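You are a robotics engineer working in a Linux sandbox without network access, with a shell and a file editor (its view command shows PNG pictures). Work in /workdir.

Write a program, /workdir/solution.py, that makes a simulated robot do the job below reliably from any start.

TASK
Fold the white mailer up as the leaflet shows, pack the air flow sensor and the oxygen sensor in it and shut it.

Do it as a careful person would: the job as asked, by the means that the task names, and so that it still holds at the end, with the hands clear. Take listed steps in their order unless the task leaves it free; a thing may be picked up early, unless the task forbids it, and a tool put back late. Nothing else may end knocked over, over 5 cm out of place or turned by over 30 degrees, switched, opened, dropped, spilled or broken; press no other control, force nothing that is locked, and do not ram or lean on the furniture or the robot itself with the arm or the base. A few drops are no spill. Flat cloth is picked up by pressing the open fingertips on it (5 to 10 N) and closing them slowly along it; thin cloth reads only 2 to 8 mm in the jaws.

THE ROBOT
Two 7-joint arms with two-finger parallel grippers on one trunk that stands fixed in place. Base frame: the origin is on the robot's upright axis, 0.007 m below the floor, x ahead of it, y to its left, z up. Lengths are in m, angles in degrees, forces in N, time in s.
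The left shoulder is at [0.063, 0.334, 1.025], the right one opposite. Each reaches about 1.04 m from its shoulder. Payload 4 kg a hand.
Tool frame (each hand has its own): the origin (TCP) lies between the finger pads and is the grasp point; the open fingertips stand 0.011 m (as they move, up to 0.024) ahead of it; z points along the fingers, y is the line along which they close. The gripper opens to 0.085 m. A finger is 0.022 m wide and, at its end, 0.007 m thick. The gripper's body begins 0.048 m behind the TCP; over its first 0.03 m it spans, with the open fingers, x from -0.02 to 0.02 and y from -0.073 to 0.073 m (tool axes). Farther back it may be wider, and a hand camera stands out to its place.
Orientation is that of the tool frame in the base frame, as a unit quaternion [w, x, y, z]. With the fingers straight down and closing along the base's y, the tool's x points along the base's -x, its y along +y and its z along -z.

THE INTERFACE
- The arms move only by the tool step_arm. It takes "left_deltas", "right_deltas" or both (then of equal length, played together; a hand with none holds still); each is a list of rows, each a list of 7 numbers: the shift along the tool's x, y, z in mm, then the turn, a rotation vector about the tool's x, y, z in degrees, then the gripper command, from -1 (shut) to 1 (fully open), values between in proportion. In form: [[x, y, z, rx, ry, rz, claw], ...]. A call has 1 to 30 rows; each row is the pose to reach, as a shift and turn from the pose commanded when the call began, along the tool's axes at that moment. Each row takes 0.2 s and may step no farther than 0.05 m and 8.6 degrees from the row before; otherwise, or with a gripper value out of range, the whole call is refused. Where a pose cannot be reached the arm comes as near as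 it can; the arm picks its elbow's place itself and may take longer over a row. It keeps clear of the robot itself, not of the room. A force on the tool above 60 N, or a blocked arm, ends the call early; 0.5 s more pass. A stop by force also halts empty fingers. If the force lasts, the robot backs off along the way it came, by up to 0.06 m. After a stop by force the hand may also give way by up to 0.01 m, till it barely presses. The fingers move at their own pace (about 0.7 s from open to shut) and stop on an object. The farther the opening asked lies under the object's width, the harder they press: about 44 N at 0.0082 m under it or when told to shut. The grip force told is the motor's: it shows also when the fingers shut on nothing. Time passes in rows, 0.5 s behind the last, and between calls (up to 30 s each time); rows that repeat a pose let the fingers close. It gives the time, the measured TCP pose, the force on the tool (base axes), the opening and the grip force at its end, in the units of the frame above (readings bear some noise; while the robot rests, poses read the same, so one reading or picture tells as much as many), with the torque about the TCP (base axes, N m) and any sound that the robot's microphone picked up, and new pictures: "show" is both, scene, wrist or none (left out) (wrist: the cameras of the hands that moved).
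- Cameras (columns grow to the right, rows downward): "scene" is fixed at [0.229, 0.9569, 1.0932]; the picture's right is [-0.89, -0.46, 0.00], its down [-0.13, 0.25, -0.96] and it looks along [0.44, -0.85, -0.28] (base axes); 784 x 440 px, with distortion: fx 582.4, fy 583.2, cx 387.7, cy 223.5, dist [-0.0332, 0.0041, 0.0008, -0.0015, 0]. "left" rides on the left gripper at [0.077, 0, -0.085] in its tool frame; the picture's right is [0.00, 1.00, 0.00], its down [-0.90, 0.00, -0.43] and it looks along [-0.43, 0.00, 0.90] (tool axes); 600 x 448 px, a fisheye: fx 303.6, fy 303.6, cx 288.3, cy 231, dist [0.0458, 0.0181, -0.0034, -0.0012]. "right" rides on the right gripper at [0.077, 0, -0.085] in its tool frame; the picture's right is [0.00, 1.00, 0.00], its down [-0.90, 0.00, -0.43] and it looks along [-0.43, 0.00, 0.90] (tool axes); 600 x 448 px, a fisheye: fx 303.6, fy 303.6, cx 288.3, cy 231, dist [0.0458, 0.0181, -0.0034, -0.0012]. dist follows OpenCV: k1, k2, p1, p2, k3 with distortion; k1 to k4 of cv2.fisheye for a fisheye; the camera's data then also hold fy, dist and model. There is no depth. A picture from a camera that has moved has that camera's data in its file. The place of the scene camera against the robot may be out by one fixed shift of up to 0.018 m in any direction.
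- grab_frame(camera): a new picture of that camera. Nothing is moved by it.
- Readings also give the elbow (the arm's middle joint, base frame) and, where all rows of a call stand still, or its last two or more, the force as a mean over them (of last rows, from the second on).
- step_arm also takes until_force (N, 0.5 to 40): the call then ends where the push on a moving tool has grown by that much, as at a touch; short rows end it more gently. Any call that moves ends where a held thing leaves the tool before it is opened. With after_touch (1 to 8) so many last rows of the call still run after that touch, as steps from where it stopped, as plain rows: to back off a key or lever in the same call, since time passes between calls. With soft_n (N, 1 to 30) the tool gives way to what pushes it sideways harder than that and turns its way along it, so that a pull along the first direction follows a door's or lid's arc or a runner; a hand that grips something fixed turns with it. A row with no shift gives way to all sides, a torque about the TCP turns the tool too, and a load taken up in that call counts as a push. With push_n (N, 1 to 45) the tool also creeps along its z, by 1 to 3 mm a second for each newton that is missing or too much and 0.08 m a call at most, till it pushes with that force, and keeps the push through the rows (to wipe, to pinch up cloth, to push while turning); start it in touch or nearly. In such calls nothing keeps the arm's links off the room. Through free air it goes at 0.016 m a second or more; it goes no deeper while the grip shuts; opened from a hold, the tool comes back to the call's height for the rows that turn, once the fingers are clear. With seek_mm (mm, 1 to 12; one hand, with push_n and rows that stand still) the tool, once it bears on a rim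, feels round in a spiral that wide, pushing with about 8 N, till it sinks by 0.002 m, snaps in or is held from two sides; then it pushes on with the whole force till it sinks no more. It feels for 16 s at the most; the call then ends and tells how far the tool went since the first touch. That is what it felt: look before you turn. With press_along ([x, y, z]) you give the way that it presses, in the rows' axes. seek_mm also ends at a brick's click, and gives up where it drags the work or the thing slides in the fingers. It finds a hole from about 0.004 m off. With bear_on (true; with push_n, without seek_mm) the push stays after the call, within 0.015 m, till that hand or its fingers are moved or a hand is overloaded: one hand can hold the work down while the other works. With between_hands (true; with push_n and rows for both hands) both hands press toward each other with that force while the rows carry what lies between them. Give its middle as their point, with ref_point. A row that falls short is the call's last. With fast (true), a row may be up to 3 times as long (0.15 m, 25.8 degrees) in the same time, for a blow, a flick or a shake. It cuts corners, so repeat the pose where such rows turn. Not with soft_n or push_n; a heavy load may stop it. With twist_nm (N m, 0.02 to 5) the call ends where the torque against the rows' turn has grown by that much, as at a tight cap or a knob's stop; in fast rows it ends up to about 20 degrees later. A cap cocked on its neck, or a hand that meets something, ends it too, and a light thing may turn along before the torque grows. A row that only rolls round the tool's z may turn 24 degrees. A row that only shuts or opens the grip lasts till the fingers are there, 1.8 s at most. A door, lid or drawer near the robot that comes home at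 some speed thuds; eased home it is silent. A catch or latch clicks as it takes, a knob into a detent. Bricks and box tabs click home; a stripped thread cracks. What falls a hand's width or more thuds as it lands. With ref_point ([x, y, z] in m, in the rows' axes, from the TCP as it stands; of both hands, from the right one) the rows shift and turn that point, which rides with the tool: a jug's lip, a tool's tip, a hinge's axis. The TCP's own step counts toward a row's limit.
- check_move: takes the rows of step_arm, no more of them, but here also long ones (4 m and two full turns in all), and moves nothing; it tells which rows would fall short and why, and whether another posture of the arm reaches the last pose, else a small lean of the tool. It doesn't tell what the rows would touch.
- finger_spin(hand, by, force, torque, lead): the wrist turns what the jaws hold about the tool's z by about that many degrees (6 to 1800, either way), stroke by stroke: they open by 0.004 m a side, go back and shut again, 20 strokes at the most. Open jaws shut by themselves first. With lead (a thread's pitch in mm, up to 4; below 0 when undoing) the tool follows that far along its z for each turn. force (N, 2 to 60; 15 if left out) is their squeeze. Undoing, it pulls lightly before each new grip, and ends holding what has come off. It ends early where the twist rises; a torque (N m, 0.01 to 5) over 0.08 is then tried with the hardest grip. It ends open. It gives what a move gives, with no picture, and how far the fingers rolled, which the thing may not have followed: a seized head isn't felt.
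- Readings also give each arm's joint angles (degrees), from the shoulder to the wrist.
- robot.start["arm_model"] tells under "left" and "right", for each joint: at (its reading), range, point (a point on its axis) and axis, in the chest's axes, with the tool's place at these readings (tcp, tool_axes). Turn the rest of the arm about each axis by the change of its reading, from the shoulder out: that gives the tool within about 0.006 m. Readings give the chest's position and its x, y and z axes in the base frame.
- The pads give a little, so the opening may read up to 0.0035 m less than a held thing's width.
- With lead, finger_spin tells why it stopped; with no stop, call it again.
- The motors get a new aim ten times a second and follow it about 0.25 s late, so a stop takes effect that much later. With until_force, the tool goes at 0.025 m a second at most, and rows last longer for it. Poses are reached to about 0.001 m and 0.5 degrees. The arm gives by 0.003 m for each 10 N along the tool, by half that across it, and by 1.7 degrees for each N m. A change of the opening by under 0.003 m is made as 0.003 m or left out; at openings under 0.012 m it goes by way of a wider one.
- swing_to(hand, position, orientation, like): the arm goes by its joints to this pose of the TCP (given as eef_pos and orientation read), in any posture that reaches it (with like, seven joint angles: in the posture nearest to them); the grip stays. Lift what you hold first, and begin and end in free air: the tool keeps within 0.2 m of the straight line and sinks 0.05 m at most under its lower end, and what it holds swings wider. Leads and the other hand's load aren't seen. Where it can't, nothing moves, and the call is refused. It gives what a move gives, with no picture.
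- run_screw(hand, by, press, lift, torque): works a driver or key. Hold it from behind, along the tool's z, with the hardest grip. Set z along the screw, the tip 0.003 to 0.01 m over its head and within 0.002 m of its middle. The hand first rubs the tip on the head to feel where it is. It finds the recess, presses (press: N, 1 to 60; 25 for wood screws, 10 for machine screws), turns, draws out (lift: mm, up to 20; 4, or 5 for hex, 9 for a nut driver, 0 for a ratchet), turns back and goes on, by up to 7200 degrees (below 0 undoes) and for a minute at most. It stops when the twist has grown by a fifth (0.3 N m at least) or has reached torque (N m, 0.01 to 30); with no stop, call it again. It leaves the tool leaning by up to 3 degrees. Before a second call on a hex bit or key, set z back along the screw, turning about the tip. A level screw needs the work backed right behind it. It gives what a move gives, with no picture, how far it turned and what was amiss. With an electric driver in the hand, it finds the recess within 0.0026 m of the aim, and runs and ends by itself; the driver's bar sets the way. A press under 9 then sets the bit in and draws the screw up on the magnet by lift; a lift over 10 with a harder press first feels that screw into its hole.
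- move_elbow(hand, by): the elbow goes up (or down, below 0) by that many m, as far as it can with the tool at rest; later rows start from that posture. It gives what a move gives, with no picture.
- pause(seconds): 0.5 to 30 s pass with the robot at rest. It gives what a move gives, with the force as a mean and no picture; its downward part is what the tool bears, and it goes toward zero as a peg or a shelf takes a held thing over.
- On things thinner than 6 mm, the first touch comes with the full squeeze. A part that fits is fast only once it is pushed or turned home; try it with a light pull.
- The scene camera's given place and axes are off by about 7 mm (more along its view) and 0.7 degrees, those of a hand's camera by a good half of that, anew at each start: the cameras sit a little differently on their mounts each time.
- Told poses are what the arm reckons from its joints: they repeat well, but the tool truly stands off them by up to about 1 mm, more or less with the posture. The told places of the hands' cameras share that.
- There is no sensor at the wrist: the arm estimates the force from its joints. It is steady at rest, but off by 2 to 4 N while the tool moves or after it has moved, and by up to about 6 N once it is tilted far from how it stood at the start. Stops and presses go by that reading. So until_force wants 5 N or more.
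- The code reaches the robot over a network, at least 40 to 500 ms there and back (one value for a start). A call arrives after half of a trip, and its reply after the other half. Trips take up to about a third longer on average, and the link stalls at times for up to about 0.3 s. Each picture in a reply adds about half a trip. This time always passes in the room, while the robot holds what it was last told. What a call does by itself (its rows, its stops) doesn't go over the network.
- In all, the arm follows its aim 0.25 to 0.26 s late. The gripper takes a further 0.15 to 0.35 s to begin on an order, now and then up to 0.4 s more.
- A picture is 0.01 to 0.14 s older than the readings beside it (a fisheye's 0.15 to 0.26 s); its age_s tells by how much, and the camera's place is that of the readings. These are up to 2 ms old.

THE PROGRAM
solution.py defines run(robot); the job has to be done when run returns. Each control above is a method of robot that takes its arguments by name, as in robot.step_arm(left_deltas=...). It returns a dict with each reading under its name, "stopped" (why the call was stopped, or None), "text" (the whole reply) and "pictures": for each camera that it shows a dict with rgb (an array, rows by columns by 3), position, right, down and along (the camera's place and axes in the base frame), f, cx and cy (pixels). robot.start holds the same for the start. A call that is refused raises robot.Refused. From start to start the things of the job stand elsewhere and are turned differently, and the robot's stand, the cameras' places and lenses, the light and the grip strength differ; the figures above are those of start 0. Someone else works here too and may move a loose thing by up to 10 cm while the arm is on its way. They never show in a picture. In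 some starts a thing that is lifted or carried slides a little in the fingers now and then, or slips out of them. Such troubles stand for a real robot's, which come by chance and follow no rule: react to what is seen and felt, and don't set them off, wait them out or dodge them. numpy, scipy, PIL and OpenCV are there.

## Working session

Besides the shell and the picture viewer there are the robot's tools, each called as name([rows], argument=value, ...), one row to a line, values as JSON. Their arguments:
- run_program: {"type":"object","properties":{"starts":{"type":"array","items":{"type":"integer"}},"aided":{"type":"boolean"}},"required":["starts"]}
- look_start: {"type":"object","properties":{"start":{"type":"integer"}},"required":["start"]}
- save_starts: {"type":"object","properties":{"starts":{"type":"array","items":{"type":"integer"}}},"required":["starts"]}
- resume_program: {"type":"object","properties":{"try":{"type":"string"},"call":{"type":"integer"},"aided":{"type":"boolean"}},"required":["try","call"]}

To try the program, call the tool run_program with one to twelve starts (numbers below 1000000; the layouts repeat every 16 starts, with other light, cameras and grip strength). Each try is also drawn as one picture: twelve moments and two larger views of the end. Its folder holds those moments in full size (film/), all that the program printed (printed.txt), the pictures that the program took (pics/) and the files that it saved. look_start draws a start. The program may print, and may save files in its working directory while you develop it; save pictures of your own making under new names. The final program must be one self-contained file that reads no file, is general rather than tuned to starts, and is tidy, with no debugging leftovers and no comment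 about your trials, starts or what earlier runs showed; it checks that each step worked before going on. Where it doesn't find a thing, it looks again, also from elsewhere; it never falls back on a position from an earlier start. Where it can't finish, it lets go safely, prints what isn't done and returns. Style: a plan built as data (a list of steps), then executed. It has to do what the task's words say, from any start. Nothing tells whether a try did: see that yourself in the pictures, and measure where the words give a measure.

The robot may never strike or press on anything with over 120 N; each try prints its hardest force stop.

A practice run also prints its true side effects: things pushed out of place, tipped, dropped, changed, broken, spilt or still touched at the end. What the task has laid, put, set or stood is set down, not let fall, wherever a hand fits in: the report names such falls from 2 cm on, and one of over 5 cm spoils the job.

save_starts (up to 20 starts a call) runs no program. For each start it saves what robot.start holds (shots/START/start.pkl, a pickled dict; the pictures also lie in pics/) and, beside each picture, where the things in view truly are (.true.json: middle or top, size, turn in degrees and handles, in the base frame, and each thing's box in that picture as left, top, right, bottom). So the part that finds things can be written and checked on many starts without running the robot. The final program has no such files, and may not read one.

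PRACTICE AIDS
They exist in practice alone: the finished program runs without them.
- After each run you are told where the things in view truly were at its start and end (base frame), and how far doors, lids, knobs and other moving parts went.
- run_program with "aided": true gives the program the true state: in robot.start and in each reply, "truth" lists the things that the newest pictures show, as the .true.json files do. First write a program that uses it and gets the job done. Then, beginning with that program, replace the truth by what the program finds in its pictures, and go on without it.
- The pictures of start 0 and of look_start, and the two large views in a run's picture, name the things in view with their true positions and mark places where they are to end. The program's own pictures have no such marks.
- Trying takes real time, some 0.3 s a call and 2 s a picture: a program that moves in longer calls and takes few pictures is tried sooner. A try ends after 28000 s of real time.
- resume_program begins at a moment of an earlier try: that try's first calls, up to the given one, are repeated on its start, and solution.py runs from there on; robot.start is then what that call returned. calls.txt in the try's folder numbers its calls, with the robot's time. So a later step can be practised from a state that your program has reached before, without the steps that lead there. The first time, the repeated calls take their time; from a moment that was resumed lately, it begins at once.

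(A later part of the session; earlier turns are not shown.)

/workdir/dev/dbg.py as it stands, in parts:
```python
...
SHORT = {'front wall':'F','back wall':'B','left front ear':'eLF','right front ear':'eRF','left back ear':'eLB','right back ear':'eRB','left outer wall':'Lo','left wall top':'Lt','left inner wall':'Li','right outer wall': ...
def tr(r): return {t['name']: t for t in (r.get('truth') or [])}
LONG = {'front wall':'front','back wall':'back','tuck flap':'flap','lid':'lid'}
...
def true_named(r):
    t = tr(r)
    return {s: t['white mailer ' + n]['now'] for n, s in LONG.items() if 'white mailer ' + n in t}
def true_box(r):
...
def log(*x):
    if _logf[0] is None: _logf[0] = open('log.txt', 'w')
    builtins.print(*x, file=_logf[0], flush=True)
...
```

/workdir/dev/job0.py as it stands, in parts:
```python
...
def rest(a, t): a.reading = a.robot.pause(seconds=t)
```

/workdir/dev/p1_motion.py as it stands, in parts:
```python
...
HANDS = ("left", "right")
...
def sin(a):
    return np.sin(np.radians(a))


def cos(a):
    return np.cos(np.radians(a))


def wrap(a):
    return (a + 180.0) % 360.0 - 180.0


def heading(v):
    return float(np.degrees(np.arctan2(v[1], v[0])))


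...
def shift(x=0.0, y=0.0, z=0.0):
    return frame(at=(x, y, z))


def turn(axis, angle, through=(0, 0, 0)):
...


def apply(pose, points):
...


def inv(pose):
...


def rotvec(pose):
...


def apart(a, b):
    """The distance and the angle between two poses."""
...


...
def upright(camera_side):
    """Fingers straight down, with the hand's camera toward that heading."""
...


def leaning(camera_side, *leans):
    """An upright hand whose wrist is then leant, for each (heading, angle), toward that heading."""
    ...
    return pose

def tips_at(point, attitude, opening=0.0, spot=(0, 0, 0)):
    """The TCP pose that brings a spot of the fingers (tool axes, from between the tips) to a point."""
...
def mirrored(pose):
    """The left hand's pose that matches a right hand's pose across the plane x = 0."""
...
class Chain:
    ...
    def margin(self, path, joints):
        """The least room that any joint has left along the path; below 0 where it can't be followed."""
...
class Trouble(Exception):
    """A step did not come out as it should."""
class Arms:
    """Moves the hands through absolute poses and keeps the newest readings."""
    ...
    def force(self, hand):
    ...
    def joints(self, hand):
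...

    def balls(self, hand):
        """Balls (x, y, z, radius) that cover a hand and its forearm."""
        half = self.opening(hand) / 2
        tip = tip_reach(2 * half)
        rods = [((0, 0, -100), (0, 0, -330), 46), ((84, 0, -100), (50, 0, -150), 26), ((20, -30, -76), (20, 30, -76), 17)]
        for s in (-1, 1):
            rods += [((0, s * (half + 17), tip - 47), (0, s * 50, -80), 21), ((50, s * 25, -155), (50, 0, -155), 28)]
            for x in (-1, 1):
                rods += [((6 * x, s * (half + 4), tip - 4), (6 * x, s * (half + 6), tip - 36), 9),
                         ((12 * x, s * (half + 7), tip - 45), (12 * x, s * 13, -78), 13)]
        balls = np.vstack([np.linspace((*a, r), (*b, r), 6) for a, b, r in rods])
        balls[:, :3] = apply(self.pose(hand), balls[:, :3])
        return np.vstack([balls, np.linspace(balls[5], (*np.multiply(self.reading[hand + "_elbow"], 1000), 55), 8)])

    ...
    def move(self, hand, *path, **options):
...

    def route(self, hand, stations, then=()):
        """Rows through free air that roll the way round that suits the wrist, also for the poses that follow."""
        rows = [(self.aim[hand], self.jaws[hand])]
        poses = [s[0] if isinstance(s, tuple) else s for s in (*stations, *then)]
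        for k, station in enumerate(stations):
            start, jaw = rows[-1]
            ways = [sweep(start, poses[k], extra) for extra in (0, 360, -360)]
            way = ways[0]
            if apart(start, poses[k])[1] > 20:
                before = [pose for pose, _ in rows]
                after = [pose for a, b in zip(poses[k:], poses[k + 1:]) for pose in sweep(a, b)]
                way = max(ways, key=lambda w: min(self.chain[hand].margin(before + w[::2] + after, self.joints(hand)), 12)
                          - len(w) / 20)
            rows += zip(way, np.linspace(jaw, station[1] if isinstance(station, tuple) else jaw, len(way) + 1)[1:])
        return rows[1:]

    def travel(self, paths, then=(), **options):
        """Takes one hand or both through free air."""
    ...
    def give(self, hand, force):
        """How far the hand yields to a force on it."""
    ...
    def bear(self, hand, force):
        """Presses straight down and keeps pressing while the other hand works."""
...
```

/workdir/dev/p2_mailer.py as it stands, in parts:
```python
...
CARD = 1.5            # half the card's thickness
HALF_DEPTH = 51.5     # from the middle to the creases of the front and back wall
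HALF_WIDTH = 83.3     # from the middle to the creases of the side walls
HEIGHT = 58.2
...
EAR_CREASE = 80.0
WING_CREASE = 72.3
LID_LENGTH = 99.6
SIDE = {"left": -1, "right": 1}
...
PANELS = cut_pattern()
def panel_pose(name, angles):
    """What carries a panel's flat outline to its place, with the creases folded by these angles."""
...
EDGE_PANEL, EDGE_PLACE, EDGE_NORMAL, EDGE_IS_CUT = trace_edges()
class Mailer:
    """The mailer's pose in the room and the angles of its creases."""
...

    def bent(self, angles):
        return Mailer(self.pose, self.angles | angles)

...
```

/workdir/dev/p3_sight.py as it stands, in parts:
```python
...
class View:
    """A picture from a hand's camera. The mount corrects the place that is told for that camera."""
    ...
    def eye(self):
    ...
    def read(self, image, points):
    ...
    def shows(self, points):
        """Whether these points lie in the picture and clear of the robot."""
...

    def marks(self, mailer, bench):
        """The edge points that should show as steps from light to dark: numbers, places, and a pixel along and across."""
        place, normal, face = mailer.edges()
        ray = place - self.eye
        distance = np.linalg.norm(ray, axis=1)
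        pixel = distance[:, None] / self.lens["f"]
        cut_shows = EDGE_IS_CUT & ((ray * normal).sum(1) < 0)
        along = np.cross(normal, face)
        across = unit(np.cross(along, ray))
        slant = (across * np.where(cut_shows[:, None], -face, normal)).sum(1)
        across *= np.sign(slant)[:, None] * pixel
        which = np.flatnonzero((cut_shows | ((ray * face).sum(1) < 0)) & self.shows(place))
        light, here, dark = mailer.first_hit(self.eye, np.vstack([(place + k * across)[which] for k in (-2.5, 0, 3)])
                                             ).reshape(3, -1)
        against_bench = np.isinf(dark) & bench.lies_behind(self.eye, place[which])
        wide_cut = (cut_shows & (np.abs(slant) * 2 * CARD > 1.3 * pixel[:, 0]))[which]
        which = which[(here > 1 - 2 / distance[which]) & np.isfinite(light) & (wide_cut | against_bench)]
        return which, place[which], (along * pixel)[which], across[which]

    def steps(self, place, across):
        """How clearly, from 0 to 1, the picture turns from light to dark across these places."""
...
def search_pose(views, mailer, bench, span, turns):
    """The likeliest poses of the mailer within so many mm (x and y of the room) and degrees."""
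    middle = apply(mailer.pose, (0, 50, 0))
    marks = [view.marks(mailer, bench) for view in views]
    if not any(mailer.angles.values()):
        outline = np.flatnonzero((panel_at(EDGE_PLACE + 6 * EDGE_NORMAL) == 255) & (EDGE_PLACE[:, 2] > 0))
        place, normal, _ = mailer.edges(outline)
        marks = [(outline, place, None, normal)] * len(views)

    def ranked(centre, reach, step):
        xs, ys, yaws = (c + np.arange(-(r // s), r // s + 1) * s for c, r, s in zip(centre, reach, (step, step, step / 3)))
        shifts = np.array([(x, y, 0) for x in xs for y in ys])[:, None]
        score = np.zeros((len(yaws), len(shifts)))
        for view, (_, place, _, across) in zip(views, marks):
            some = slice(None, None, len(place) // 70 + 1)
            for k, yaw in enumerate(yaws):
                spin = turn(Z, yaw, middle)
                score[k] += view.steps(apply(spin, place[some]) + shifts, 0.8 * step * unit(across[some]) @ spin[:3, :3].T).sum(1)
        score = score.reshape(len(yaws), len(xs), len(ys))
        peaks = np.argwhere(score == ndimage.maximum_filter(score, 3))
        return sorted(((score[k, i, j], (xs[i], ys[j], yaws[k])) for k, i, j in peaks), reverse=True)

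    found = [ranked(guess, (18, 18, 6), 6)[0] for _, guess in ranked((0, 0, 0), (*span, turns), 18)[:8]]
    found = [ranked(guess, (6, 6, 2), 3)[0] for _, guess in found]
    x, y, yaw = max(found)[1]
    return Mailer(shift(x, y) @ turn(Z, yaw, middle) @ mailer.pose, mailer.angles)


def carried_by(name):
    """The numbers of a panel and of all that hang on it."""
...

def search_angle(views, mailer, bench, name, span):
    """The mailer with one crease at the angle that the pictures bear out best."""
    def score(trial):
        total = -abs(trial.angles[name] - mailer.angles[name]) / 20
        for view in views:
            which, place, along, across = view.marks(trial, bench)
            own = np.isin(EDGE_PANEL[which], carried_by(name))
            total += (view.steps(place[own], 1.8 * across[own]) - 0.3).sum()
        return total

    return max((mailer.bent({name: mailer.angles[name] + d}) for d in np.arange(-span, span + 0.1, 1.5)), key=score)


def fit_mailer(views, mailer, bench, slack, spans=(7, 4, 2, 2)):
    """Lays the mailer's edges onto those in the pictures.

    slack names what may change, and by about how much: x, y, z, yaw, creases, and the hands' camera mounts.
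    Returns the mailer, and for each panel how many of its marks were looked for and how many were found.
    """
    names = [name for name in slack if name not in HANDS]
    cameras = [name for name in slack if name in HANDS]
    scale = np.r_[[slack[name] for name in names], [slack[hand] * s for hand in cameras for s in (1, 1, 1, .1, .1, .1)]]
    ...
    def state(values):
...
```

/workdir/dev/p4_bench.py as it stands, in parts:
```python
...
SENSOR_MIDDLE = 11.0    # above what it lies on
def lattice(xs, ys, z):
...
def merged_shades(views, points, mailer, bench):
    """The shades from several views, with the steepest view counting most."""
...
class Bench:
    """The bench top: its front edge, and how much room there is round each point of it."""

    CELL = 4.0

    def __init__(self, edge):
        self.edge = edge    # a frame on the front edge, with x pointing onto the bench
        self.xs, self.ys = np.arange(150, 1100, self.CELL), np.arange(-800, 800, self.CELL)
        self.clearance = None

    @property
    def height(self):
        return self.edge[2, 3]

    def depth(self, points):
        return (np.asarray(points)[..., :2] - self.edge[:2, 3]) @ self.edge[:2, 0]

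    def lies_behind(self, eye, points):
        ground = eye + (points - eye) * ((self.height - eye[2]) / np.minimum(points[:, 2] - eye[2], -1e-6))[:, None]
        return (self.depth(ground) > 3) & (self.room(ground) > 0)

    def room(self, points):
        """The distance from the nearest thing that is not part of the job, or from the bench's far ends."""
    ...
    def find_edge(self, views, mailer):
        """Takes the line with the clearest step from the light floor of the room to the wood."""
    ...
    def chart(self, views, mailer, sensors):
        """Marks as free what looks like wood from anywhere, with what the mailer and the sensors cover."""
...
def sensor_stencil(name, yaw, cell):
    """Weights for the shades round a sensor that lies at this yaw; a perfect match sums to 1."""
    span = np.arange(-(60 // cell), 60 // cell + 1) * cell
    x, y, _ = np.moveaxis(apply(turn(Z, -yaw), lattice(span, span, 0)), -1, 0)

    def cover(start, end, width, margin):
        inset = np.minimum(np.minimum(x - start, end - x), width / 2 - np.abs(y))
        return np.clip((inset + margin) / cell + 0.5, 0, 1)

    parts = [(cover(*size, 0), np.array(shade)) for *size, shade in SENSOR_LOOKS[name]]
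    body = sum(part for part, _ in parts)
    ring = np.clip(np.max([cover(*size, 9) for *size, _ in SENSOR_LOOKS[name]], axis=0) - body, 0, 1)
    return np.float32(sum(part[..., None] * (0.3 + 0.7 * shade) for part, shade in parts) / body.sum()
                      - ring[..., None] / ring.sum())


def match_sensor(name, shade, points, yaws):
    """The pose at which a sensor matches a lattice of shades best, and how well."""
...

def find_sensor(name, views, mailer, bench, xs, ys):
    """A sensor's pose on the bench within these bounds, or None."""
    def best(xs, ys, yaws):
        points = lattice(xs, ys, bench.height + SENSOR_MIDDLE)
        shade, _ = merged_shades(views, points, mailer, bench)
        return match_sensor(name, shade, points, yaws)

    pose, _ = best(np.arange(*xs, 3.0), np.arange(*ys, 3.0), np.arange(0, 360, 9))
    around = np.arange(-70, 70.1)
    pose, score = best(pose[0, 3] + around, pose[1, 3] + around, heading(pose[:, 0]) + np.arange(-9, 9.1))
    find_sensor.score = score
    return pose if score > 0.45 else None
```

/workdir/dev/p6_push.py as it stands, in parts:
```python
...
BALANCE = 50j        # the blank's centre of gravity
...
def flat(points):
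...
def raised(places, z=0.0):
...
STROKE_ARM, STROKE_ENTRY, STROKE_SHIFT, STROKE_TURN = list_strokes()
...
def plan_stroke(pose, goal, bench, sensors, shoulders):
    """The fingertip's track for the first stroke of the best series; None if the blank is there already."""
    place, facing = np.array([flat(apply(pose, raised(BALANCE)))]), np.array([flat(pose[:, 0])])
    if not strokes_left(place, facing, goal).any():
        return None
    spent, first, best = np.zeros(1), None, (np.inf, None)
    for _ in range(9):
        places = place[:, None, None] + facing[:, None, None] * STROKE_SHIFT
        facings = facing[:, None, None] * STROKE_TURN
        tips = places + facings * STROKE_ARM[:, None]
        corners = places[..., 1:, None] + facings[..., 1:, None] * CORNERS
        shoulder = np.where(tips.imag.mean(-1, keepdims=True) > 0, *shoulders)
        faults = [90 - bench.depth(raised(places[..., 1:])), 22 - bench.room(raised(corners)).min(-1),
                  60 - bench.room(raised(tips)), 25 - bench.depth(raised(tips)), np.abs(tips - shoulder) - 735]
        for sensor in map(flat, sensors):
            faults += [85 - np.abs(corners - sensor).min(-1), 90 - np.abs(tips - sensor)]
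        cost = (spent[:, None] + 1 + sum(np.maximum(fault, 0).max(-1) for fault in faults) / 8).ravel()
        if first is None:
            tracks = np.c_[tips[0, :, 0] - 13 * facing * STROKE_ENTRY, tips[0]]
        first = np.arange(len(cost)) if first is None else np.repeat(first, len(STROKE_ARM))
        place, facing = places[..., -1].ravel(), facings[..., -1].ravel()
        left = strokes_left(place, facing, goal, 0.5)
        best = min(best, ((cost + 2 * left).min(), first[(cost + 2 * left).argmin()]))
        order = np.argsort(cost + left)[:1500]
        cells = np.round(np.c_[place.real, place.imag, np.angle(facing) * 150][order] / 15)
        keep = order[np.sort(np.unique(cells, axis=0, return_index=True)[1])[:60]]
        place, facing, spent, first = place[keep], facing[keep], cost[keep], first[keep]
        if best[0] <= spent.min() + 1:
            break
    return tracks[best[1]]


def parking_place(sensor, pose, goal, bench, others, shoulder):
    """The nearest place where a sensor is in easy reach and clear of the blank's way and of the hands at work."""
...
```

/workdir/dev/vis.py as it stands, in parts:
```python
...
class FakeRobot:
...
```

```bash
cd /workdir && mkdir -p dev/old && cp dev/p5_paths.py dev/old/ && mv dev/e*.py dev/job0.py dev/base0.py dev/old/ && cat > dev/p5_paths.py <<'EOF'


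# ---------------------------------------------------------------- hand paths
# All in the mailer's frame and for the right hand; the left hand runs their mirror images.

TIP = 5.7    # half the thickness of the shut fingers
PAD = 11.0   # half a finger's width


class Station(NamedTuple):
    """A hand's pose and opening, and the force that the card will put on it there."""

    pose: np.ndarray
    opening: float
    load: np.ndarray = np.zeros(3)

    def moved(self, x=0.0, y=0.0, z=0.0):
        return Station(shift(x, y, z) @ self.pose, self.opening)

    def carried(self, motion):
        return Station(motion @ self.pose, self.opening)

    def opened(self, opening):
        return Station(self.pose, opening)

    def loaded(self, load):
        return Station(self.pose, self.opening, np.asarray(load, float))


def spaced(start, end, step):
    return np.linspace(start, end, int(np.ceil(abs(end - start) / step)) + 1)


def finger(point, lean, spot, camera_side, opening=0.0):
    """A hand that is turned from upright by lean, with a spot of its fingers at a point.

    The spot is given from between the tips, as it lies while the hand is upright.
    """
    return Station(shift(*point) @ lean @ tips_at(-np.asarray(spot, float), upright(camera_side), opening), opening)


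def outside(name, angles, x, y):
    """A point on a panel's outer face, and that face's normal."""
    pose = panel_pose(name, angles)
    return apply(pose, (x, y, -CARD)), -pose[:3, 2]


LOOKOUT = finger((215, 0, 175), turn(Y, 55), (0, 0, 0), 180, 85)


def on_floor(x, y, lean=0.0):
    return finger((x, y, CARD), turn(X, -lean), (0, PAD * np.sign(lean), 0), 90 if lean > 0 else -90, 85)


def on_side():
    return finger((190, 0, CARD), turn(Y, 25), (PAD, 0, 0), 180, 60)


def behind_front(angle):
    """The shut fingers lie against the front wall from outside."""
    depth = np.interp(angle, (0, 50), (20, 12)) if angle < 62 else 0.0
    point, normal = outside("front", {"front": angle}, 50, -(HALF_DEPTH + HEIGHT - (0 if depth else 12)))
    wedging = np.interp(angle, (0, 50), (3, 0))
    return finger(point, turn(X, 28), (0, PAD, depth), 90).loaded(4.5 * normal - wedging * Y)


def front_pinch(angle):
    """The fingers stand astride the front wall."""
    point = apply(panel_pose("front", {"front": angle}), (35, -(HALF_DEPTH + HEIGHT - 27), 0))
    return finger(point, turn(X, 90 - angle), (0, 0, 0), 180)


def behind_lid(angle):
    """The shut fingers reach behind the tuck flap from the side; the angle is that of the back wall."""
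    lean = np.interp(angle, (12, 50), (54, 82))
    point, _ = outside("flap", {"back": angle}, 68, 232)
    return finger(point, turn(Z, np.interp(angle, (12, 70), (-12, 0))) @ turn(Y, lean),
                  (-PAD * np.clip((90 - angle) / 10, -1, 1), -TIP, 24), 180)


def behind_ear(wall, wall_angle, angle):
    """The shut fingers lie against an ear from outside, with the hand leaning out to the side."""
    way = 1 if wall == "back" else -1
    name = f"right {wall} ear"
    point, normal = outside(name, {wall: wall_angle, name: angle}, EAR_CREASE + 35, way * 86)
    swing = way * np.interp(angle, (0, 140), (8, -15))
    edge = -way * TIP * np.clip((90 - angle + way * -swing) / 10, -1, 1)
    return finger(point, turn(Z, swing) @ turn(Y, 55), (-PAD, edge, 0), 180).loaded(2 * normal)


def side_angles(total):
    """How a side's three creases share a bend."""
    over = max(total - 90, min(total * 0.45, 15))
    rim = np.interp(over, (0, 20, 108, 160, 180), (0, 10, 96, 96, 70))
    return {"right outer": total - over, "right rim": rim, "right inner": over - rim}


def behind_side(total):
    """One finger carries a side up and over; the other comes to back the outer wall."""
    lean = np.interp(total, (90, 150, 180, 230, 260), (50, 35, 20, 14, 0))
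    reach = np.interp(total, (110, 200, 230, 255), (188, 196, 197, 202))
    point, _ = outside("right inner", side_angles(total), reach, -10)
    opening = np.interp(total, (60, 110, 160, 180), (0, 52, 52, 60))
    if total > 150:
        opening = min(opening, (HALF_WIDTH + CARD + 1 - point[0]) / cos(lean))
    face = np.interp(total + lean, (170, 190), (TIP + 1, 0))
    return finger(point, turn(Y, lean), (-opening / 2 - face, 0, 0), -90, opening)


def on_rim(height):
    return finger((EAR_CREASE - 1, -10, height), turn(X, 8), (0, -PAD, 0), -90)


def on_ears(opening, height, y=0.0):
    """The fingers lie across the top edges of a side's two ears, one on each."""
    return finger((83, y, height), turn(Y, 80) @ turn(X, 6), (PAD, 0, 13), 180, opening)


def side_pinch():
    """The fingers stand astride the middle of a side."""
    return finger((EAR_CREASE, 0, 27), turn(X, 8), (0, 0, 15), -90)


def flap_pinch(angles):
    """The fingers reach in from the side, astride the tuck flap."""
    astride = finger((42, HALF_DEPTH + HEIGHT + LID_LENGTH + 25, 0), turn(Z, 12) @ turn(Y, 90), (0, 0, 0), -90)
    return astride.carried(panel_pose("flap", angles))


def behind_wing(angles, angle):
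    """One finger carries a wing round to the front; the other comes to back the lid."""
    point, _ = outside("right wing", angles | {"right wing": angle}, WING_CREASE + 38, 166)
    face = np.interp(angle, (80, 100), (TIP + 1, 0))
    back, _ = outside("lid", angles, 0, 166)
    opening = max(back[1] + np.interp(angle, (110, 150), (5, 0)) - point[1] - face, 0)
    edge = np.interp(angle, (90, 180), (0, 2))
    return finger(point, turn(Y, 82), (0, -opening / 2 - face, edge), 180, opening)


def over_lid(lid, flap):
    """One finger lies on the lid and one on the tuck flap, with the crease between them."""
    angles = {"back": 90, "lid": lid, "flap": flap}
    crease = HALF_DEPTH + HEIGHT + LID_LENGTH
    on_top, _ = outside("lid", angles, 20, crease - 27)
    on_flap, _ = outside("flap", angles, 20, crease + 27)
    span = on_top - on_flap
    lean = turn(X, heading(span[1:])) @ turn(Y, np.interp(lid, (0, 50), (76, 60)))
    return finger((on_top + on_flap) / 2, lean, (PAD, 0, 0), 180, float(np.linalg.norm(span)))


def on_lid(lid):
    """One finger presses the lid down; the other stands clear of the front wall."""
    point, _ = outside("lid", {"back": 90, "lid": lid}, 20, HALF_DEPTH + HEIGHT + LID_LENGTH - 27)
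    opening = np.interp(lid, (67, 76), (40, 62))
    return finger(point, turn(X, np.interp(lid, (67, 84), (28, 0))) @ turn(Y, 60), (PAD, opening / 2, 0), 180, opening)


def on_corner():
    """The fingers press on the outer edge of a rim, clear of the lid."""
    return finger((HALF_WIDTH, 0, HEIGHT + CARD), turn(Y, 20), (4.5 - PAD, 0, 0), 0, 40)


class Grip(NamedTuple):
    """How a sensor is taken, in its own frame, and where it is laid in the mailer."""

    spot: float
    width: float
    camera_side: float
    pitch: float
    berth: np.ndarray
    roll: float = 0.0

    def around(self, sensor):
        """The hand's pose in the room for a sensor at this pose."""
        attitude = leaning(self.camera_side, (0, self.pitch), (90, self.roll))
        return sensor @ tips_at((self.spot, 0, 7 + 6 * abs(sin(self.roll)) - SENSOR_MIDDLE), attitude, self.width)


# The sensors lie slantwise, since the hand has no room between the front wall and the lid to grip across the box.
GRIPS = {
    "oxygen sensor": Grip(8, 20, 180, -9, shift(-26, 0, CARD + SENSOR_MIDDLE) @ turn(Z, 51)),
    "air flow sensor": Grip(-16, 22, 0, 19, shift(27, 2, CARD + SENSOR_MIDDLE) @ turn(Z, 229)),
}
EOF
python3 - <<'EOF'
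s=open('/workdir/dev/p1_motion.py').read()
s="from functools import partial\nfrom typing import NamedTuple\n\n"+s
s=s.replace('''    def route(self''','''    def rest(self, seconds):
        self.reading = self.robot.pause(seconds=seconds)

    def route(self''')
s=s.replace('''    def balls(self''','''    def shoulder(self, hand):
        return self.chain[hand].points[1]

    def balls(self''')
open('/workdir/dev/p1_motion.py','w').write(s)
s=open('/workdir/dev/p3_sight.py').read()
s=s.replace("    if not any(mailer.angles.values()):","    if mailer.is_flat:")
a=s.index("def search_angle"); b=s.index("def fit_mailer")
s=s[:a]+'''def search_angle(views, mailer, bench, name):
    """The mailer with one crease at the angle that the pictures bear out best."""
    def score(trial):
        total = -abs(trial.angles[name] - mailer.angles[name]) / 30
        for view in views:
            which, place, _, across = view.marks(trial, bench, carried_by(name))
            total += (view.steps(place, 1.8 * across) - 0.35).sum()
        return total

    return max((mailer.bent({name: angle}) for angle in np.arange(-10, 125, 1.5)), key=score)


'''+s[b:]
s=s.replace("def marks(self, mailer, bench):","def marks(self, mailer, bench, panels=range(len(PANELS))):")
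s=s.replace("which = np.flatnonzero((cut_shows | ((ray * face).sum(1) < 0)) & self.shows(place))","which = np.flatnonzero((cut_shows | ((ray * face).sum(1) < 0)) & np.isin(EDGE_PANEL, panels))\n        which = which[self.shows(place[which])]")
s=s.replace("            which, place, _, across = view.marks(trial, bench, carried_by(name))","            _, place, _, across = view.marks(trial, bench, carried_by(name))")
open('/workdir/dev/p3_sight.py','w').write(s)
s=open('/workdir/dev/p2_mailer.py').read()
s=s.replace('''    def bent(self''','''    @property
    def is_flat(self):
        return not any(self.angles.values())

    def bent(self''')
open('/workdir/dev/p2_mailer.py','w').write(s)
s=open('/workdir/dev/p4_bench.py').read()
s=s[:s.index("def find_sensor(")]+'''def find_sensors(names, views, mailer, bench):
    """The poses of those of these sensors that are seen on the bench."""
    points = lattice(bench.xs, bench.ys, bench.height + SENSOR_MIDDLE)
    shade, _ = merged_shades(views, points, mailer, bench)
    blobs, count = ndimage.label(ndimage.binary_opening((shade.sum(-1) > 0.5) & (bench.depth(points) > 15)))
    offers = []
    for blob in range(1, count + 1):
        cells = points[blobs == blob]
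        if 800 < len(cells) * bench.CELL ** 2 < 9000:
            for name in names:
                pose = shift(*cells.mean(0))
                for span, cell, yaws in ((99, 3, np.arange(0, 360, 9)), (68, 1, np.arange(-8, 9))):
                    patch = lattice(*pose[:2, 3:] + np.arange(-span, span + 1, cell), pose[2, 3])
                    pose, score = match_sensor(name, merged_shades(views, patch, mailer, bench)[0], patch,
                                               heading(pose[:, 0]) + yaws)
                offers.append((score, name, blob, pose))
    find_sensors.offers = offers
    offers = [offer for offer in offers if offer[0] > 0.35]
    choices = [[a] for a in offers] + [[a, b] for a in offers for b in offers if a[1] != b[1] and a[2] != b[2]]
    best = max(choices, key=lambda choice: sum(score for score, *_ in choice), default=[])
    return {name: pose for _, name, _, pose in best}
'''
s=s.replace("(0.3 + 0.7 * shade)","(0.2 + 0.8 * shade)")
open('/workdir/dev/p4_bench.py','w').write(s)
EOF
cat > dev/p7_eyes.py <<'EOF'


# ---------------------------------------------------------------- keeping track

class Eyes:
    """Takes pictures with the hands' cameras and keeps what they have shown."""

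    def __init__(self, arms):
        self.arms = arms
        self.mounts = {hand: np.eye(4) for hand in HANDS}
        self.bench = None
        self.mailer = None
        self.sensors = {}
        self.unsure = []      # creases that were worked on since the last look
        self.locked = {"floor"}

    def snap(self, hands=HANDS):
        self.arms.rest(0.5)
        balls = np.vstack([self.arms.balls(hand) for hand in HANDS])
        return [View(hand, self.arms.robot.grab_frame(camera=hand)["pictures"][hand], self.mounts[hand], balls)
                for hand in hands]

    def discover(self, views):
        """Finds the flat blank and the bench's edge anywhere within the arms' reach."""
        for height in (740, 770, 710):
            self.bench = Bench(shift(z=height))
            self.mailer = search_pose(views, Mailer(shift(620, 0, height)), self.bench, (220, 500), 180)
            if self.calibrate(views, 20) and self.bench.find_edge(views, self.mailer):
                return
        raise Trouble("the flat mailer is not seen")

    def calibrate(self, views, doubt):
        """Learns how the cameras sit, and how high the bench is, from several views of the flat blank."""
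        told = [view.pose for view in views]
        slack = {"x": doubt, "y": doubt, "z": doubt, "yaw": doubt / 3, "left": 3, "right": 3}
        mailer, (sought, found) = fit_mailer(views, self.mailer, self.bench, slack, (14, 10, 7, 4, 2, 2))
        good = found.sum() > max(0.75 * sought.sum(), 200)
        for view, pose in zip(views, told):
            view.pose = view.pose if good else pose
        self.mounts |= {view.hand: self.mounts[view.hand] @ inv(pose) @ view.pose for view, pose in zip(views, told)}
        if good:
            self.mailer = mailer
            self.bench.edge[2, 3] = mailer.pose[2, 3] - CARD
        return good

    def expect(self, angles):
        """Notes creases that are about to change; the next look searches for them."""
        self.mailer = self.mailer.bent(angles)
        self.unsure += list(angles)

    def look(self, hands=HANDS):
        """Measures the mailer's pose and creases anew, and searches farther afield if it is not where it was."""
        views = self.snap(hands)
        slack = {"x": 8, "y": 8, "yaw": 4}
        if not self.mailer.is_flat:
            slack |= {name: 3 for name in PANELS if name not in self.locked}
        best = (0.0, None)
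        for span, turns in ((0, 0), (40, 18), (150, 60)):
            trial = search_pose(views, self.mailer, self.bench, (span, span), turns) if span else self.mailer
            trial, _ = fit_mailer(views, trial, self.bench, slack, (9, 6, 3))
            for name in self.unsure:
                trial = trial.bent({other: self.mailer.angles[other] for other in np.take(list(PANELS), carried_by(name))})
                trial = search_angle(views, trial, self.bench, name)
            trial, (sought, found) = fit_mailer(views, trial, self.bench, slack, (5, 3, 2, 2))
            best = max(best, (found.sum() / (sought.sum() + 10), trial), key=lambda pair: pair[0])
            self.last = (sought, found, span)
            if best[0] > 0.75:
                break
        if best[0] < 0.6:
            raise Trouble("the mailer does not look as it should")
        self.mailer, self.unsure = best[1], []
        return views
EOF
cat > dev/p8_job.py <<'EOF'


# ---------------------------------------------------------------- the job

EASY_POSTURE = (0, 20, 0, 80, 0, 70, 40)
OTHER = {"left": "right", "right": "left"}


def demand(holds, complaint):
    if not holds:
        raise Trouble(complaint)


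class Job:
    def __init__(self, robot):
        self.arms = Arms(robot)
        self.eyes = Eyes(self.arms)
        self.trail = {}    # for each hand at work, the way it came
        self.beside_mailer = False

    # ---- moving round the mailer

    def angle(self, name):
        return self.eyes.mailer.angles[name]

    def place(self, hand, station, origin=None):
        """A station as (pose in the room, opening), aimed beyond by as much as the arm will give."""
        origin = self.eyes.mailer.pose if origin is None else origin
        pose = origin @ (station.pose if hand == "right" else mirrored(station.pose))
        load = origin[:3, :3] @ (station.load * (SIDE[hand], 1, 1))
        return shift(*-self.arms.give(hand, load)) @ pose, station.opening

    def aloft(self, hand, aside=270, height=1040, lean=35, ahead=580):
        """High over the hand's own half of the bench, with its camera toward the middle."""
        return self.place(hand, finger((aside, ahead, height), turn(Y, lean), (0, 0, 0), 180), turn(Z, -90))

    def standby(self, hand):
        return self.place(hand, LOOKOUT) if self.beside_mailer else self.aloft(hand)

    def reach(self, hand, path, then=()):
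        """Goes through free air along poses in the room."""
        self.trail[hand] = self.trail.pop(hand, []) + path
        self.arms.travel({hand: path}, then)

    def stroke(self, hand, path, speed=80, spin=30, **options):
        """Goes slowly along poses in the room. Returns why it was stopped, or None."""
        self.trail[hand] = self.trail.pop(hand, []) + path
        return self.arms.move(hand, *path, speed=speed, spin=spin, **options)

    def enter(self, hand, stations, then=()):
        self.reach(hand, [self.place(hand, s) for s in stations], [self.place(hand, s) for s in then])

    def work(self, hand, stations):
        """Runs a hand along stations in touch with the card, which may slide out from between its fingers."""
        path = [self.place(hand, s) for s in stations]
        for _ in range(3):
            stopped = self.stroke(hand, path)
            if not stopped:
                return
            demand("left the" in stopped, stopped)
            path = path[self.nearest(hand, path):]
        raise Trouble(stopped)

    def nearest(self, hand, path):
        return int(np.argmin([np.dot(apart(self.arms.aim[hand], pose), (1, 2)) for pose, _ in path]))

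    def leave(self, hand, stations=()):
        self.reach(hand, [self.place(hand, s) for s in stations] + [self.standby(hand)])
        del self.trail[hand]

    def back_out(self):
        """Takes the hands back the way they came, which also sets down and lets go of what they hold."""
        for hand in reversed(list(self.trail)):
            trail = self.trail.pop(hand)
            self.arms.move(hand, *trail[self.nearest(hand, trail)::-1], speed=100, spin=35)
            self.arms.travel({hand: [self.standby(hand)]})

    def hold(self, hand, station, way_in, force=38):
        """Sets the fingers down on the card and keeps pressing."""
        self.enter(hand, [station.moved(*by) for by in way_in] + [station.moved(z=7)])
        self.stroke(hand, [self.place(hand, station.moved(z=-12))], until_force=6)
        error = self.arms.pose(hand)[2, 3] - self.place(hand, station)[0][2, 3]
        log('hold', error)
        demand(-8 < error < 3, "the holding hand did not land on the card")
        self.arms.bear(hand, force)

    def let_up(self, hand):
        trail = self.trail.pop(hand)
        self.reach(hand, trail[-2::-1])
        self.leave(hand)

    def pinch(self, hand, station, thickness):
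        self.work(hand, [station.opened(self.arms.jaws[hand]), station.opened(0)])
        demand(thickness - 2 < self.arms.opening(hand) < thickness + 2.5, "the fingers did not get hold of the card")

    def pinch_front(self, hand):
        grip = front_pinch(self.angle("front"))
        way_in = [grip.opened(26).moved(*by) for by in ((60, -50, 100), (0, -14, 45))]
        self.enter(hand, way_in, [grip])
        self.pinch(hand, grip, 2 * CARD)
        return grip

    def unpinch_front(self, hand, grip):
        self.work(hand, [grip, grip.opened(26)])
        self.leave(hand, [grip.opened(26).moved(*by) for by in ((0, -10, 45), (60, -50, 100))])

    def bend(self, hand, behind, start, end, clear, way_in, way_out):
        """Carries a panel from start to end, waits there while the crease sets, and eases it back."""
        path = [behind(angle) for angle in spaced(start, end, 9)]
        if way_in:
            self.enter(hand, [path[0].moved(*by) for by in way_in], path)
        self.work(hand, path)
        self.arms.rest(7)
        peek('bent')
        self.work(hand, [behind(angle).moved() for angle in spaced(end, clear, 14)])
        self.leave(hand, [behind(clear).moved(*by) for by in way_out])

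    # ---- getting ready

    def survey(self):
        """Looks over the whole bench, and from more places as long as something is missing."""
        views = []
        for hand in HANDS:
            posture = np.multiply(EASY_POSTURE, (1, 1, 1, 1, 1, 1, SIDE[hand]))
            self.arms.swing(hand, self.aloft(hand, 450, 1090, 0)[0], posture)
        for spots in (((450, 1090, 0), ()), ((330, 1100, 5, 640), (360, 1080, 25, 480), ())):
            for spot in spots:
                self.arms.travel({hand: [self.aloft(hand, *spot)] * 2 for hand in HANDS})
                views += self.eyes.snap()
            try:
                self.eyes.discover(views)
            except Trouble:
                continue
            self.eyes.sensors = find_sensors(GRIPS, views, self.eyes.mailer, self.eyes.bench)
            if len(self.eyes.sensors) == len(GRIPS):
                self.eyes.bench.chart(views, self.eyes.mailer, self.eyes.sensors.values())
                return
        raise Trouble("the mailer and the two sensors are not all seen")

    def at_edge(self):
        """The pose in which the blank's front wall overhangs the bench."""
        return self.eyes.bench.edge @ shift(75, 0, CARD) @ turn(Z, -90)

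    def stretch(self, hand, point):
        """Toward which heading, and how far, the hand has to lean to reach a point."""
        home = (self.arms.shoulder(hand) - point)[:2]
        return heading(home), np.degrees(np.arcsin(np.clip((np.linalg.norm(home) - 700) / 334, 0, 0.7)))

    def hand_for(self, name):
        return "left" if self.eyes.sensors[name][1, 3] > 0 else "right"

    def spot_sensor(self, name, hand):
        """Looks for a sensor from where the hand is, and from above if it is not seen from there."""
        for spot in (None, (450, 1090, 0), (), (330, 1100, 5, 640)):
            if spot is not None:
                self.trail.pop(hand, None)
                self.arms.travel({hand: [self.aloft(hand, *spot)]})
            found = find_sensors(self.eyes.sensors, self.eyes.snap([hand]), self.eyes.mailer, self.eyes.bench)
            if name in found:
                self.eyes.sensors[name] = found[name]
                return found[name]
        raise Trouble(f"the {name} is not seen")

    def pick(self, name, hand, choose_grip):
        """Takes hold of a sensor once a look from just above bears out its place. Returns the grip."""
        for _ in range(5):
            sensor = self.eyes.sensors[name]
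            grip = choose_grip(sensor)
            self.trail.pop(hand, None)
            self.reach(hand, [(shift(z=30) @ grip.around(sensor) @ shift(-35, 0, -70), 85)], [grip.around(sensor)])
            distance, angle = apart(sensor, self.spot_sensor(name, hand))
            if distance < 15 and angle < 15 and hand in self.trail:
                break
        else:
            raise Trouble(f"the {name} is not seen twice in one place")
        pose = grip.around(self.eyes.sensors[name])
        wide = shift(z=17 * abs(sin(grip.roll))) @ pose
        self.reach(hand, [(wide @ shift(z=-32), grip.width + 32)] * 2)
        stopped = self.stroke(hand, [(wide, grip.width + 32)], until_force=8)
        demand(not stopped or apart(wide, self.arms.pose(hand))[0] < 5, f"the fingers landed on the {name}")
        self.stroke(hand, [(wide, grip.width + 32), (wide, grip.width + 8), (pose, grip.width + 8), (pose, 0)])
        log('grip', self.arms.opening(hand))
        demand(abs(self.arms.opening(hand) - grip.width) < 6, f"the fingers missed the {name}")
        return grip

    def carry(self, name, hand, grip, goal):
        """Carries a sensor just above the bench to stand over the goal, turning it the way that suits the wrist."""
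        start = self.eyes.sensors[name]
        ways = []
        for extra in (0, 360, -360):
            swing = wrap(heading(goal[:, 0]) - heading(start[:, 0])) + extra
            ways.append([grip._replace(roll=grip.roll * (1 - s)).around(
                shift(*(goal - start)[:3, 3] * s + 14 * Z) @ start @ turn(Z, swing * s))
                for s in np.linspace(0, 1, int(abs(swing) / 15) + 3)])
        way = max(ways, key=lambda w: min(self.arms.chain[hand].margin(w, self.arms.joints(hand)), 8) - len(w) / 20)
        stopped = self.stroke(hand, [(pose, 0) for pose in way], speed=130, spin=42)
        demand(not stopped, stopped)

    def park(self, name):
        """Moves a sensor out of the way of the folding, if it lies in it."""
        hand, sensors = self.hand_for(name), self.eyes.sensors
        others = [pose[:3, 3] for other, pose in sensors.items() if other != name]
        spot = parking_place(sensors[name][:3, 3], self.eyes.mailer.pose, self.at_edge(), self.eyes.bench, others,
                             flat(self.arms.shoulder(hand)))
        if np.linalg.norm(spot - sensors[name][:3, 3]) < 20:
            return

        def handy_grip(sensor):
            toward, lean = self.stretch(hand, apply(sensor, (GRIPS[name].spot, 0, 0)))
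            toward -= heading(sensor[:, 0])
            side = 0 if cos(SIDE[hand] * 100 - heading(sensor[:, 0])) > 0 else 180
            return GRIPS[name]._replace(camera_side=side, pitch=lean * cos(toward), roll=lean * sin(toward))

        grip = self.pick(name, hand, handy_grip)
        yaws = [yaw for yaw in range(-180, 180, 10)
                if max(cos(yaw + g.camera_side - self.stretch(hand, spot)[0]) for g in (grip, GRIPS[name])) < cos(35)]
        goal = shift(*spot) @ turn(Z, max(yaws, key=lambda yaw: cos(yaw - heading(sensors[name][:, 0]))))
        self.carry(name, hand, grip, goal)
        self.set_down(hand, grip._replace(roll=0).around(goal), grip.width + 25)
        self.leave(hand)
        sensors[name] = goal

    def set_down(self, hand, pose, opening):
        self.trail[hand] = []
        down = shift(z=0.5) @ pose
        self.arms.move(hand, (down, 0), (down, 0), speed=40)
        self.arms.move(hand, (down, 0), (down, opening), (down, opening))
        self.reach(hand, [(pose @ shift(z=-30), opening), (shift(z=65) @ pose @ shift(z=-30), opening)])

    def slide_to_edge(self):
        """Pushes the blank, stroke by stroke, till its front wall overhangs the bench."""
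        shoulders = [flat(self.arms.shoulder(hand)) for hand in HANDS]
        for _ in range(16):
            self.eyes.look()
            sensors = [pose[:3, 3] for pose in self.eyes.sensors.values()]
            stroke = plan_stroke(self.eyes.mailer.pose, self.at_edge(), self.eyes.bench, sensors, shoulders)
            if stroke is None:
                return
            track, outcome = stroke
            hand = "left" if track[1:].imag.mean() > 0 else "right"
            path = []
            for point in raised(track, self.eyes.bench.height - 0.5):
                toward, lean = self.stretch(hand, point)
                path.append(tips_at(point, leaning(toward - SIDE[hand] * 90, (toward, lean + 2))))
            self.reach(hand, [(shift(z=up) @ path[0], 0) for up in (70, 12)], path)
            self.stroke(hand, [(shift(z=-10) @ path[0], 0)], until_force=5)
            sunk = self.arms.pose(hand)[2, 3] - path[0][2, 3]
            log('sunk', sunk, track)
            if sunk < 6:
                self.stroke(hand, [(shift(z=sunk) @ pose, 0) for pose in path + path[-1:]])
                self.eyes.mailer = Mailer(outcome)
            self.trail[hand] = []
            self.reach(hand, [(shift(z=70) @ self.arms.aim[hand], 0)])
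            self.leave(hand)
        raise Trouble("the blank does not come to lie at the bench's edge")

    def sight_in(self):
        """Views the blank from several sides, so that the cameras measure well during the folding."""
        views = self.eyes.snap()
        self.beside_mailer = True
        for station in (finger((150, 60, 150), turn(Y, 12), (0, 0, 0), -110, 85),
                        finger((150, -10, 190), turn(Y, 12), (0, 0, 0), 100, 85), LOOKOUT):
            self.arms.travel({hand: [self.place(hand, station)] for hand in HANDS})
            views += self.eyes.snap()
        demand(self.eyes.calibrate(views, 5), "the views of the blank do not agree")

    # ---- folding

    def fold_front(self):
        begun = self.angle("front")
        if begun < 72:
            self.hold("left", on_floor(28, 15, 8), [(0, 0, 110)])
            self.eyes.expect({"front": 79})
            self.bend("right", behind_front, max(begun - 12, 0), 136, 55,
                      [(110, -10, 90), (0, -12, 50), (0, -12, 0)], [(40, -15, 20), (150, -15, 80)])
            self.let_up("left")
            self.eyes.look()
        demand(self.angle("front") > 65, "the front wall does not stay up")

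    def raise_back(self):
        """Tilts the blank by its front wall to get a finger under the lid, and lifts that."""
        if self.angle("back") > 30:
            return
        grip = self.pinch_front("left")
        edge = self.eyes.bench.edge
        square = shift(np.clip(520, edge[0, 3] + 62, edge[0, 3] + 100), 0, edge[2, 3] + CARD) @ turn(Z, -90)
        stopped = self.stroke("left", [self.place("left", grip, square)], speed=50, spin=15)
        self.eyes.mailer = Mailer(square, self.eyes.mailer.angles)
        demand(not stopped, stopped)
        self.eyes.look(["right"])
        grip = Station(mirrored(inv(self.eyes.mailer.pose) @ self.arms.aim["left"]), 0)
        self.work("left", [grip.carried(shift(z=8) @ turn(Y, 15, (121, 0, 0)))])
        self.enter("right", [behind_lid(10).moved(*by) for by in ((50, 0, 60), (50, 0, 0))], map(behind_lid, (10, 85)))
        self.work("right", [behind_lid(10)])
        self.eyes.expect({"back": 10})
        self.unpinch_front("left", grip)
        self.eyes.look(["left"])
        demand(self.angle("back") > 4, "the finger did not get under the lid")
        self.hold("left", on_floor(0, -12), [(0, 0, 110)])
        self.eyes.expect({"back": 48})
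        self.bend("right", behind_lid, 10, 85, 32, [], [(110, 0, 0)])
        self.let_up("left")
        self.eyes.look()
        demand(self.angle("back") > 30, "the lid does not stay up")

    def fold_back(self):
        begun = self.angle("back")
        if begun < 72:
            self.hold("left", on_side(), [(30, 0, 70)])
            self.eyes.expect({"back": 78})
            self.bend("right", behind_lid, begun - 10, 141, 60, [(110, 0, 0)], [(110, 0, 0)])
            self.let_up("left")
            self.eyes.look()
        demand(self.angle("back") > 65, "the back wall does not stay up")

    def fold_ears(self, hand):
        """Bends a side's two ears in till they rest about square."""
        self.hold(OTHER[hand], on_side(), [(30, 0, 70)])
        for wall in ("back", "front"):
            name, end = f"{hand} {wall} ear", 148
            for _ in range(3):
                begun = self.angle(name)
                if begun > 80:
                    break
                self.eyes.expect({name: 85})
                self.bend(hand, partial(behind_ear, wall, self.angle(wall)), begun - 20, end, 50,
                          [(60, 0, 50), (30, 0, 0)], [(50, 0, 30)])
                self.eyes.look([hand])
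                end += np.clip((86 - self.angle(name)) / 0.55, 0, 10)
            demand(self.angle(name) > 76, f"the {name} does not stay in")
        self.let_up(OTHER[hand])
        self.eyes.look()

    def square_walls(self):
        """Draws the front and back wall upright by the left ears and pinches the right ears to keep them so."""
        grip = side_pinch()
        aim = np.array([88.0, 88.0])
        for _ in range(4):
            front, back = 0.9 * (aim - (self.angle("front"), self.angle("back")))
            path = [on_ears(78 - (front + back) * s, 53 - 3 * s, (front - back) / 2 * s) for s in np.linspace(0, 1, 6)]
            self.enter("right", [grip.opened(40).moved(*by) for by in ((90, -20, 110), (0, 0, 70))], [grip])
            self.enter("left", [on_ears(78, 100).moved(60), on_ears(78, 85)])
            self.work("left", path + path[-1:])
            peek('drawn')
            self.pinch("right", grip, 2 * CARD)
            self.leave("left", [path[-1].moved(z=35), path[-1].moved(60, 0, 50)])
            self.eyes.expect({"front": 88, "back": 88, "right front ear": 90, "right back ear": 90})
            self.eyes.look()
            error = np.array([self.angle("front"), self.angle("back")]) - 88
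            if np.abs(error).max() < 3:
                return Station(inv(self.eyes.mailer.pose) @ self.arms.aim["right"], 0)
            aim -= np.clip(error, -2, 2)
            self.eyes.expect({"front": 78, "back": 78})
            self.back_out()
            self.eyes.look()
        raise Trouble("the front and back wall do not come upright")

    def roll_side(self, hand):
        """Lifts the box to get under a side, rolls that over the ears and presses its tab into the slot."""
        holder = OTHER[hand]
        if "front" in self.eyes.locked:
            grip = side_pinch()
            self.enter(holder, [grip.opened(34).moved(*by) for by in ((90, -20, 110), (0, 0, 70))], [grip])
            self.pinch(holder, grip, 6 * CARD)
        else:
            grip = self.square_walls()
        self.work(holder, [grip.carried(shift(z=14) @ turn(Y, 10, (100, 0, 0)))])
        path = [behind_side(total) for total in (*range(20, 251, 10), 255, 255, 260, 260, 265, 265, 270)]
        self.enter(hand, [path[0].moved(*by) for by in ((50, 0, 70), (45, 0, 0))], path)
        self.work(hand, path[:1])
        self.work(holder, [grip])
        self.work(hand, path)
        self.pinch(hand, path[-1], 6 * CARD)
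        self.work(hand, [path[-1].opened(26), path[-1].opened(26).moved(z=65), on_rim(72).opened(26), on_rim(72)])
        self.trail[hand] = []
        self.work(hand, [on_rim(72), on_rim(62), on_rim(58), on_rim(54), on_rim(50), on_rim(50)])
        clicked = "click" in self.arms.reading["text"]
        peek('rim')
        self.leave(hand, [on_rim(100), on_rim(130).moved(90, -20)])
        self.work(holder, [grip.opened(34)])
        self.leave(holder, [grip.opened(34).moved(*by) for by in ((0, 0, 70), (90, -20, 110))])
        square = ["front", "back"] + [f"{hand} {part}" for part in ("front ear", "back ear", "outer", "rim", "inner")]
        self.eyes.mailer = self.eyes.mailer.bent(dict.fromkeys(square, 90.0))
        self.eyes.locked |= set(square)
        self.eyes.look()
        demand(clicked, f"the {hand} tab did not click into its slot")

    def fold_flap(self):
        begun = self.angle("flap")
        if begun < 45:
            grip = self.pinch_front("left")
            path = [flap_pinch(self.eyes.mailer.angles | {"flap": angle}) for angle in spaced(begun, 105, 7)]
            eased = [flap_pinch(self.eyes.mailer.angles | {"flap": angle}) for angle in spaced(105, 58, 7)]
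            self.enter("right", [path[0].opened(30).moved(110), path[0].opened(30).moved(50)], path)
            self.eyes.expect({"flap": 58})
            self.pinch("right", path[0], 2 * CARD)
            self.work("right", path)
            self.arms.rest(4)
            self.work("right", eased + [eased[-1].opened(30)])
            self.leave("right", [eased[-1].opened(30).moved(120)])
            self.unpinch_front("left", grip)
            self.eyes.look()
        demand(self.angle("flap") > 35, "the tuck flap does not stay bent")

    def fold_wing(self, hand):
        name, end = f"{hand} wing", 164
        for _ in range(2):
            begun = self.angle(name)
            if begun > 90:
                return
            grip = self.pinch_front(OTHER[hand])
            self.eyes.expect({name: 94})
            self.bend(hand, partial(behind_wing, self.eyes.mailer.angles), begun - 20, end, 75, [(70, 0, 0)], [(80, 0, 0)])
            self.unpinch_front(OTHER[hand], grip)
            self.eyes.look()
            end += 10
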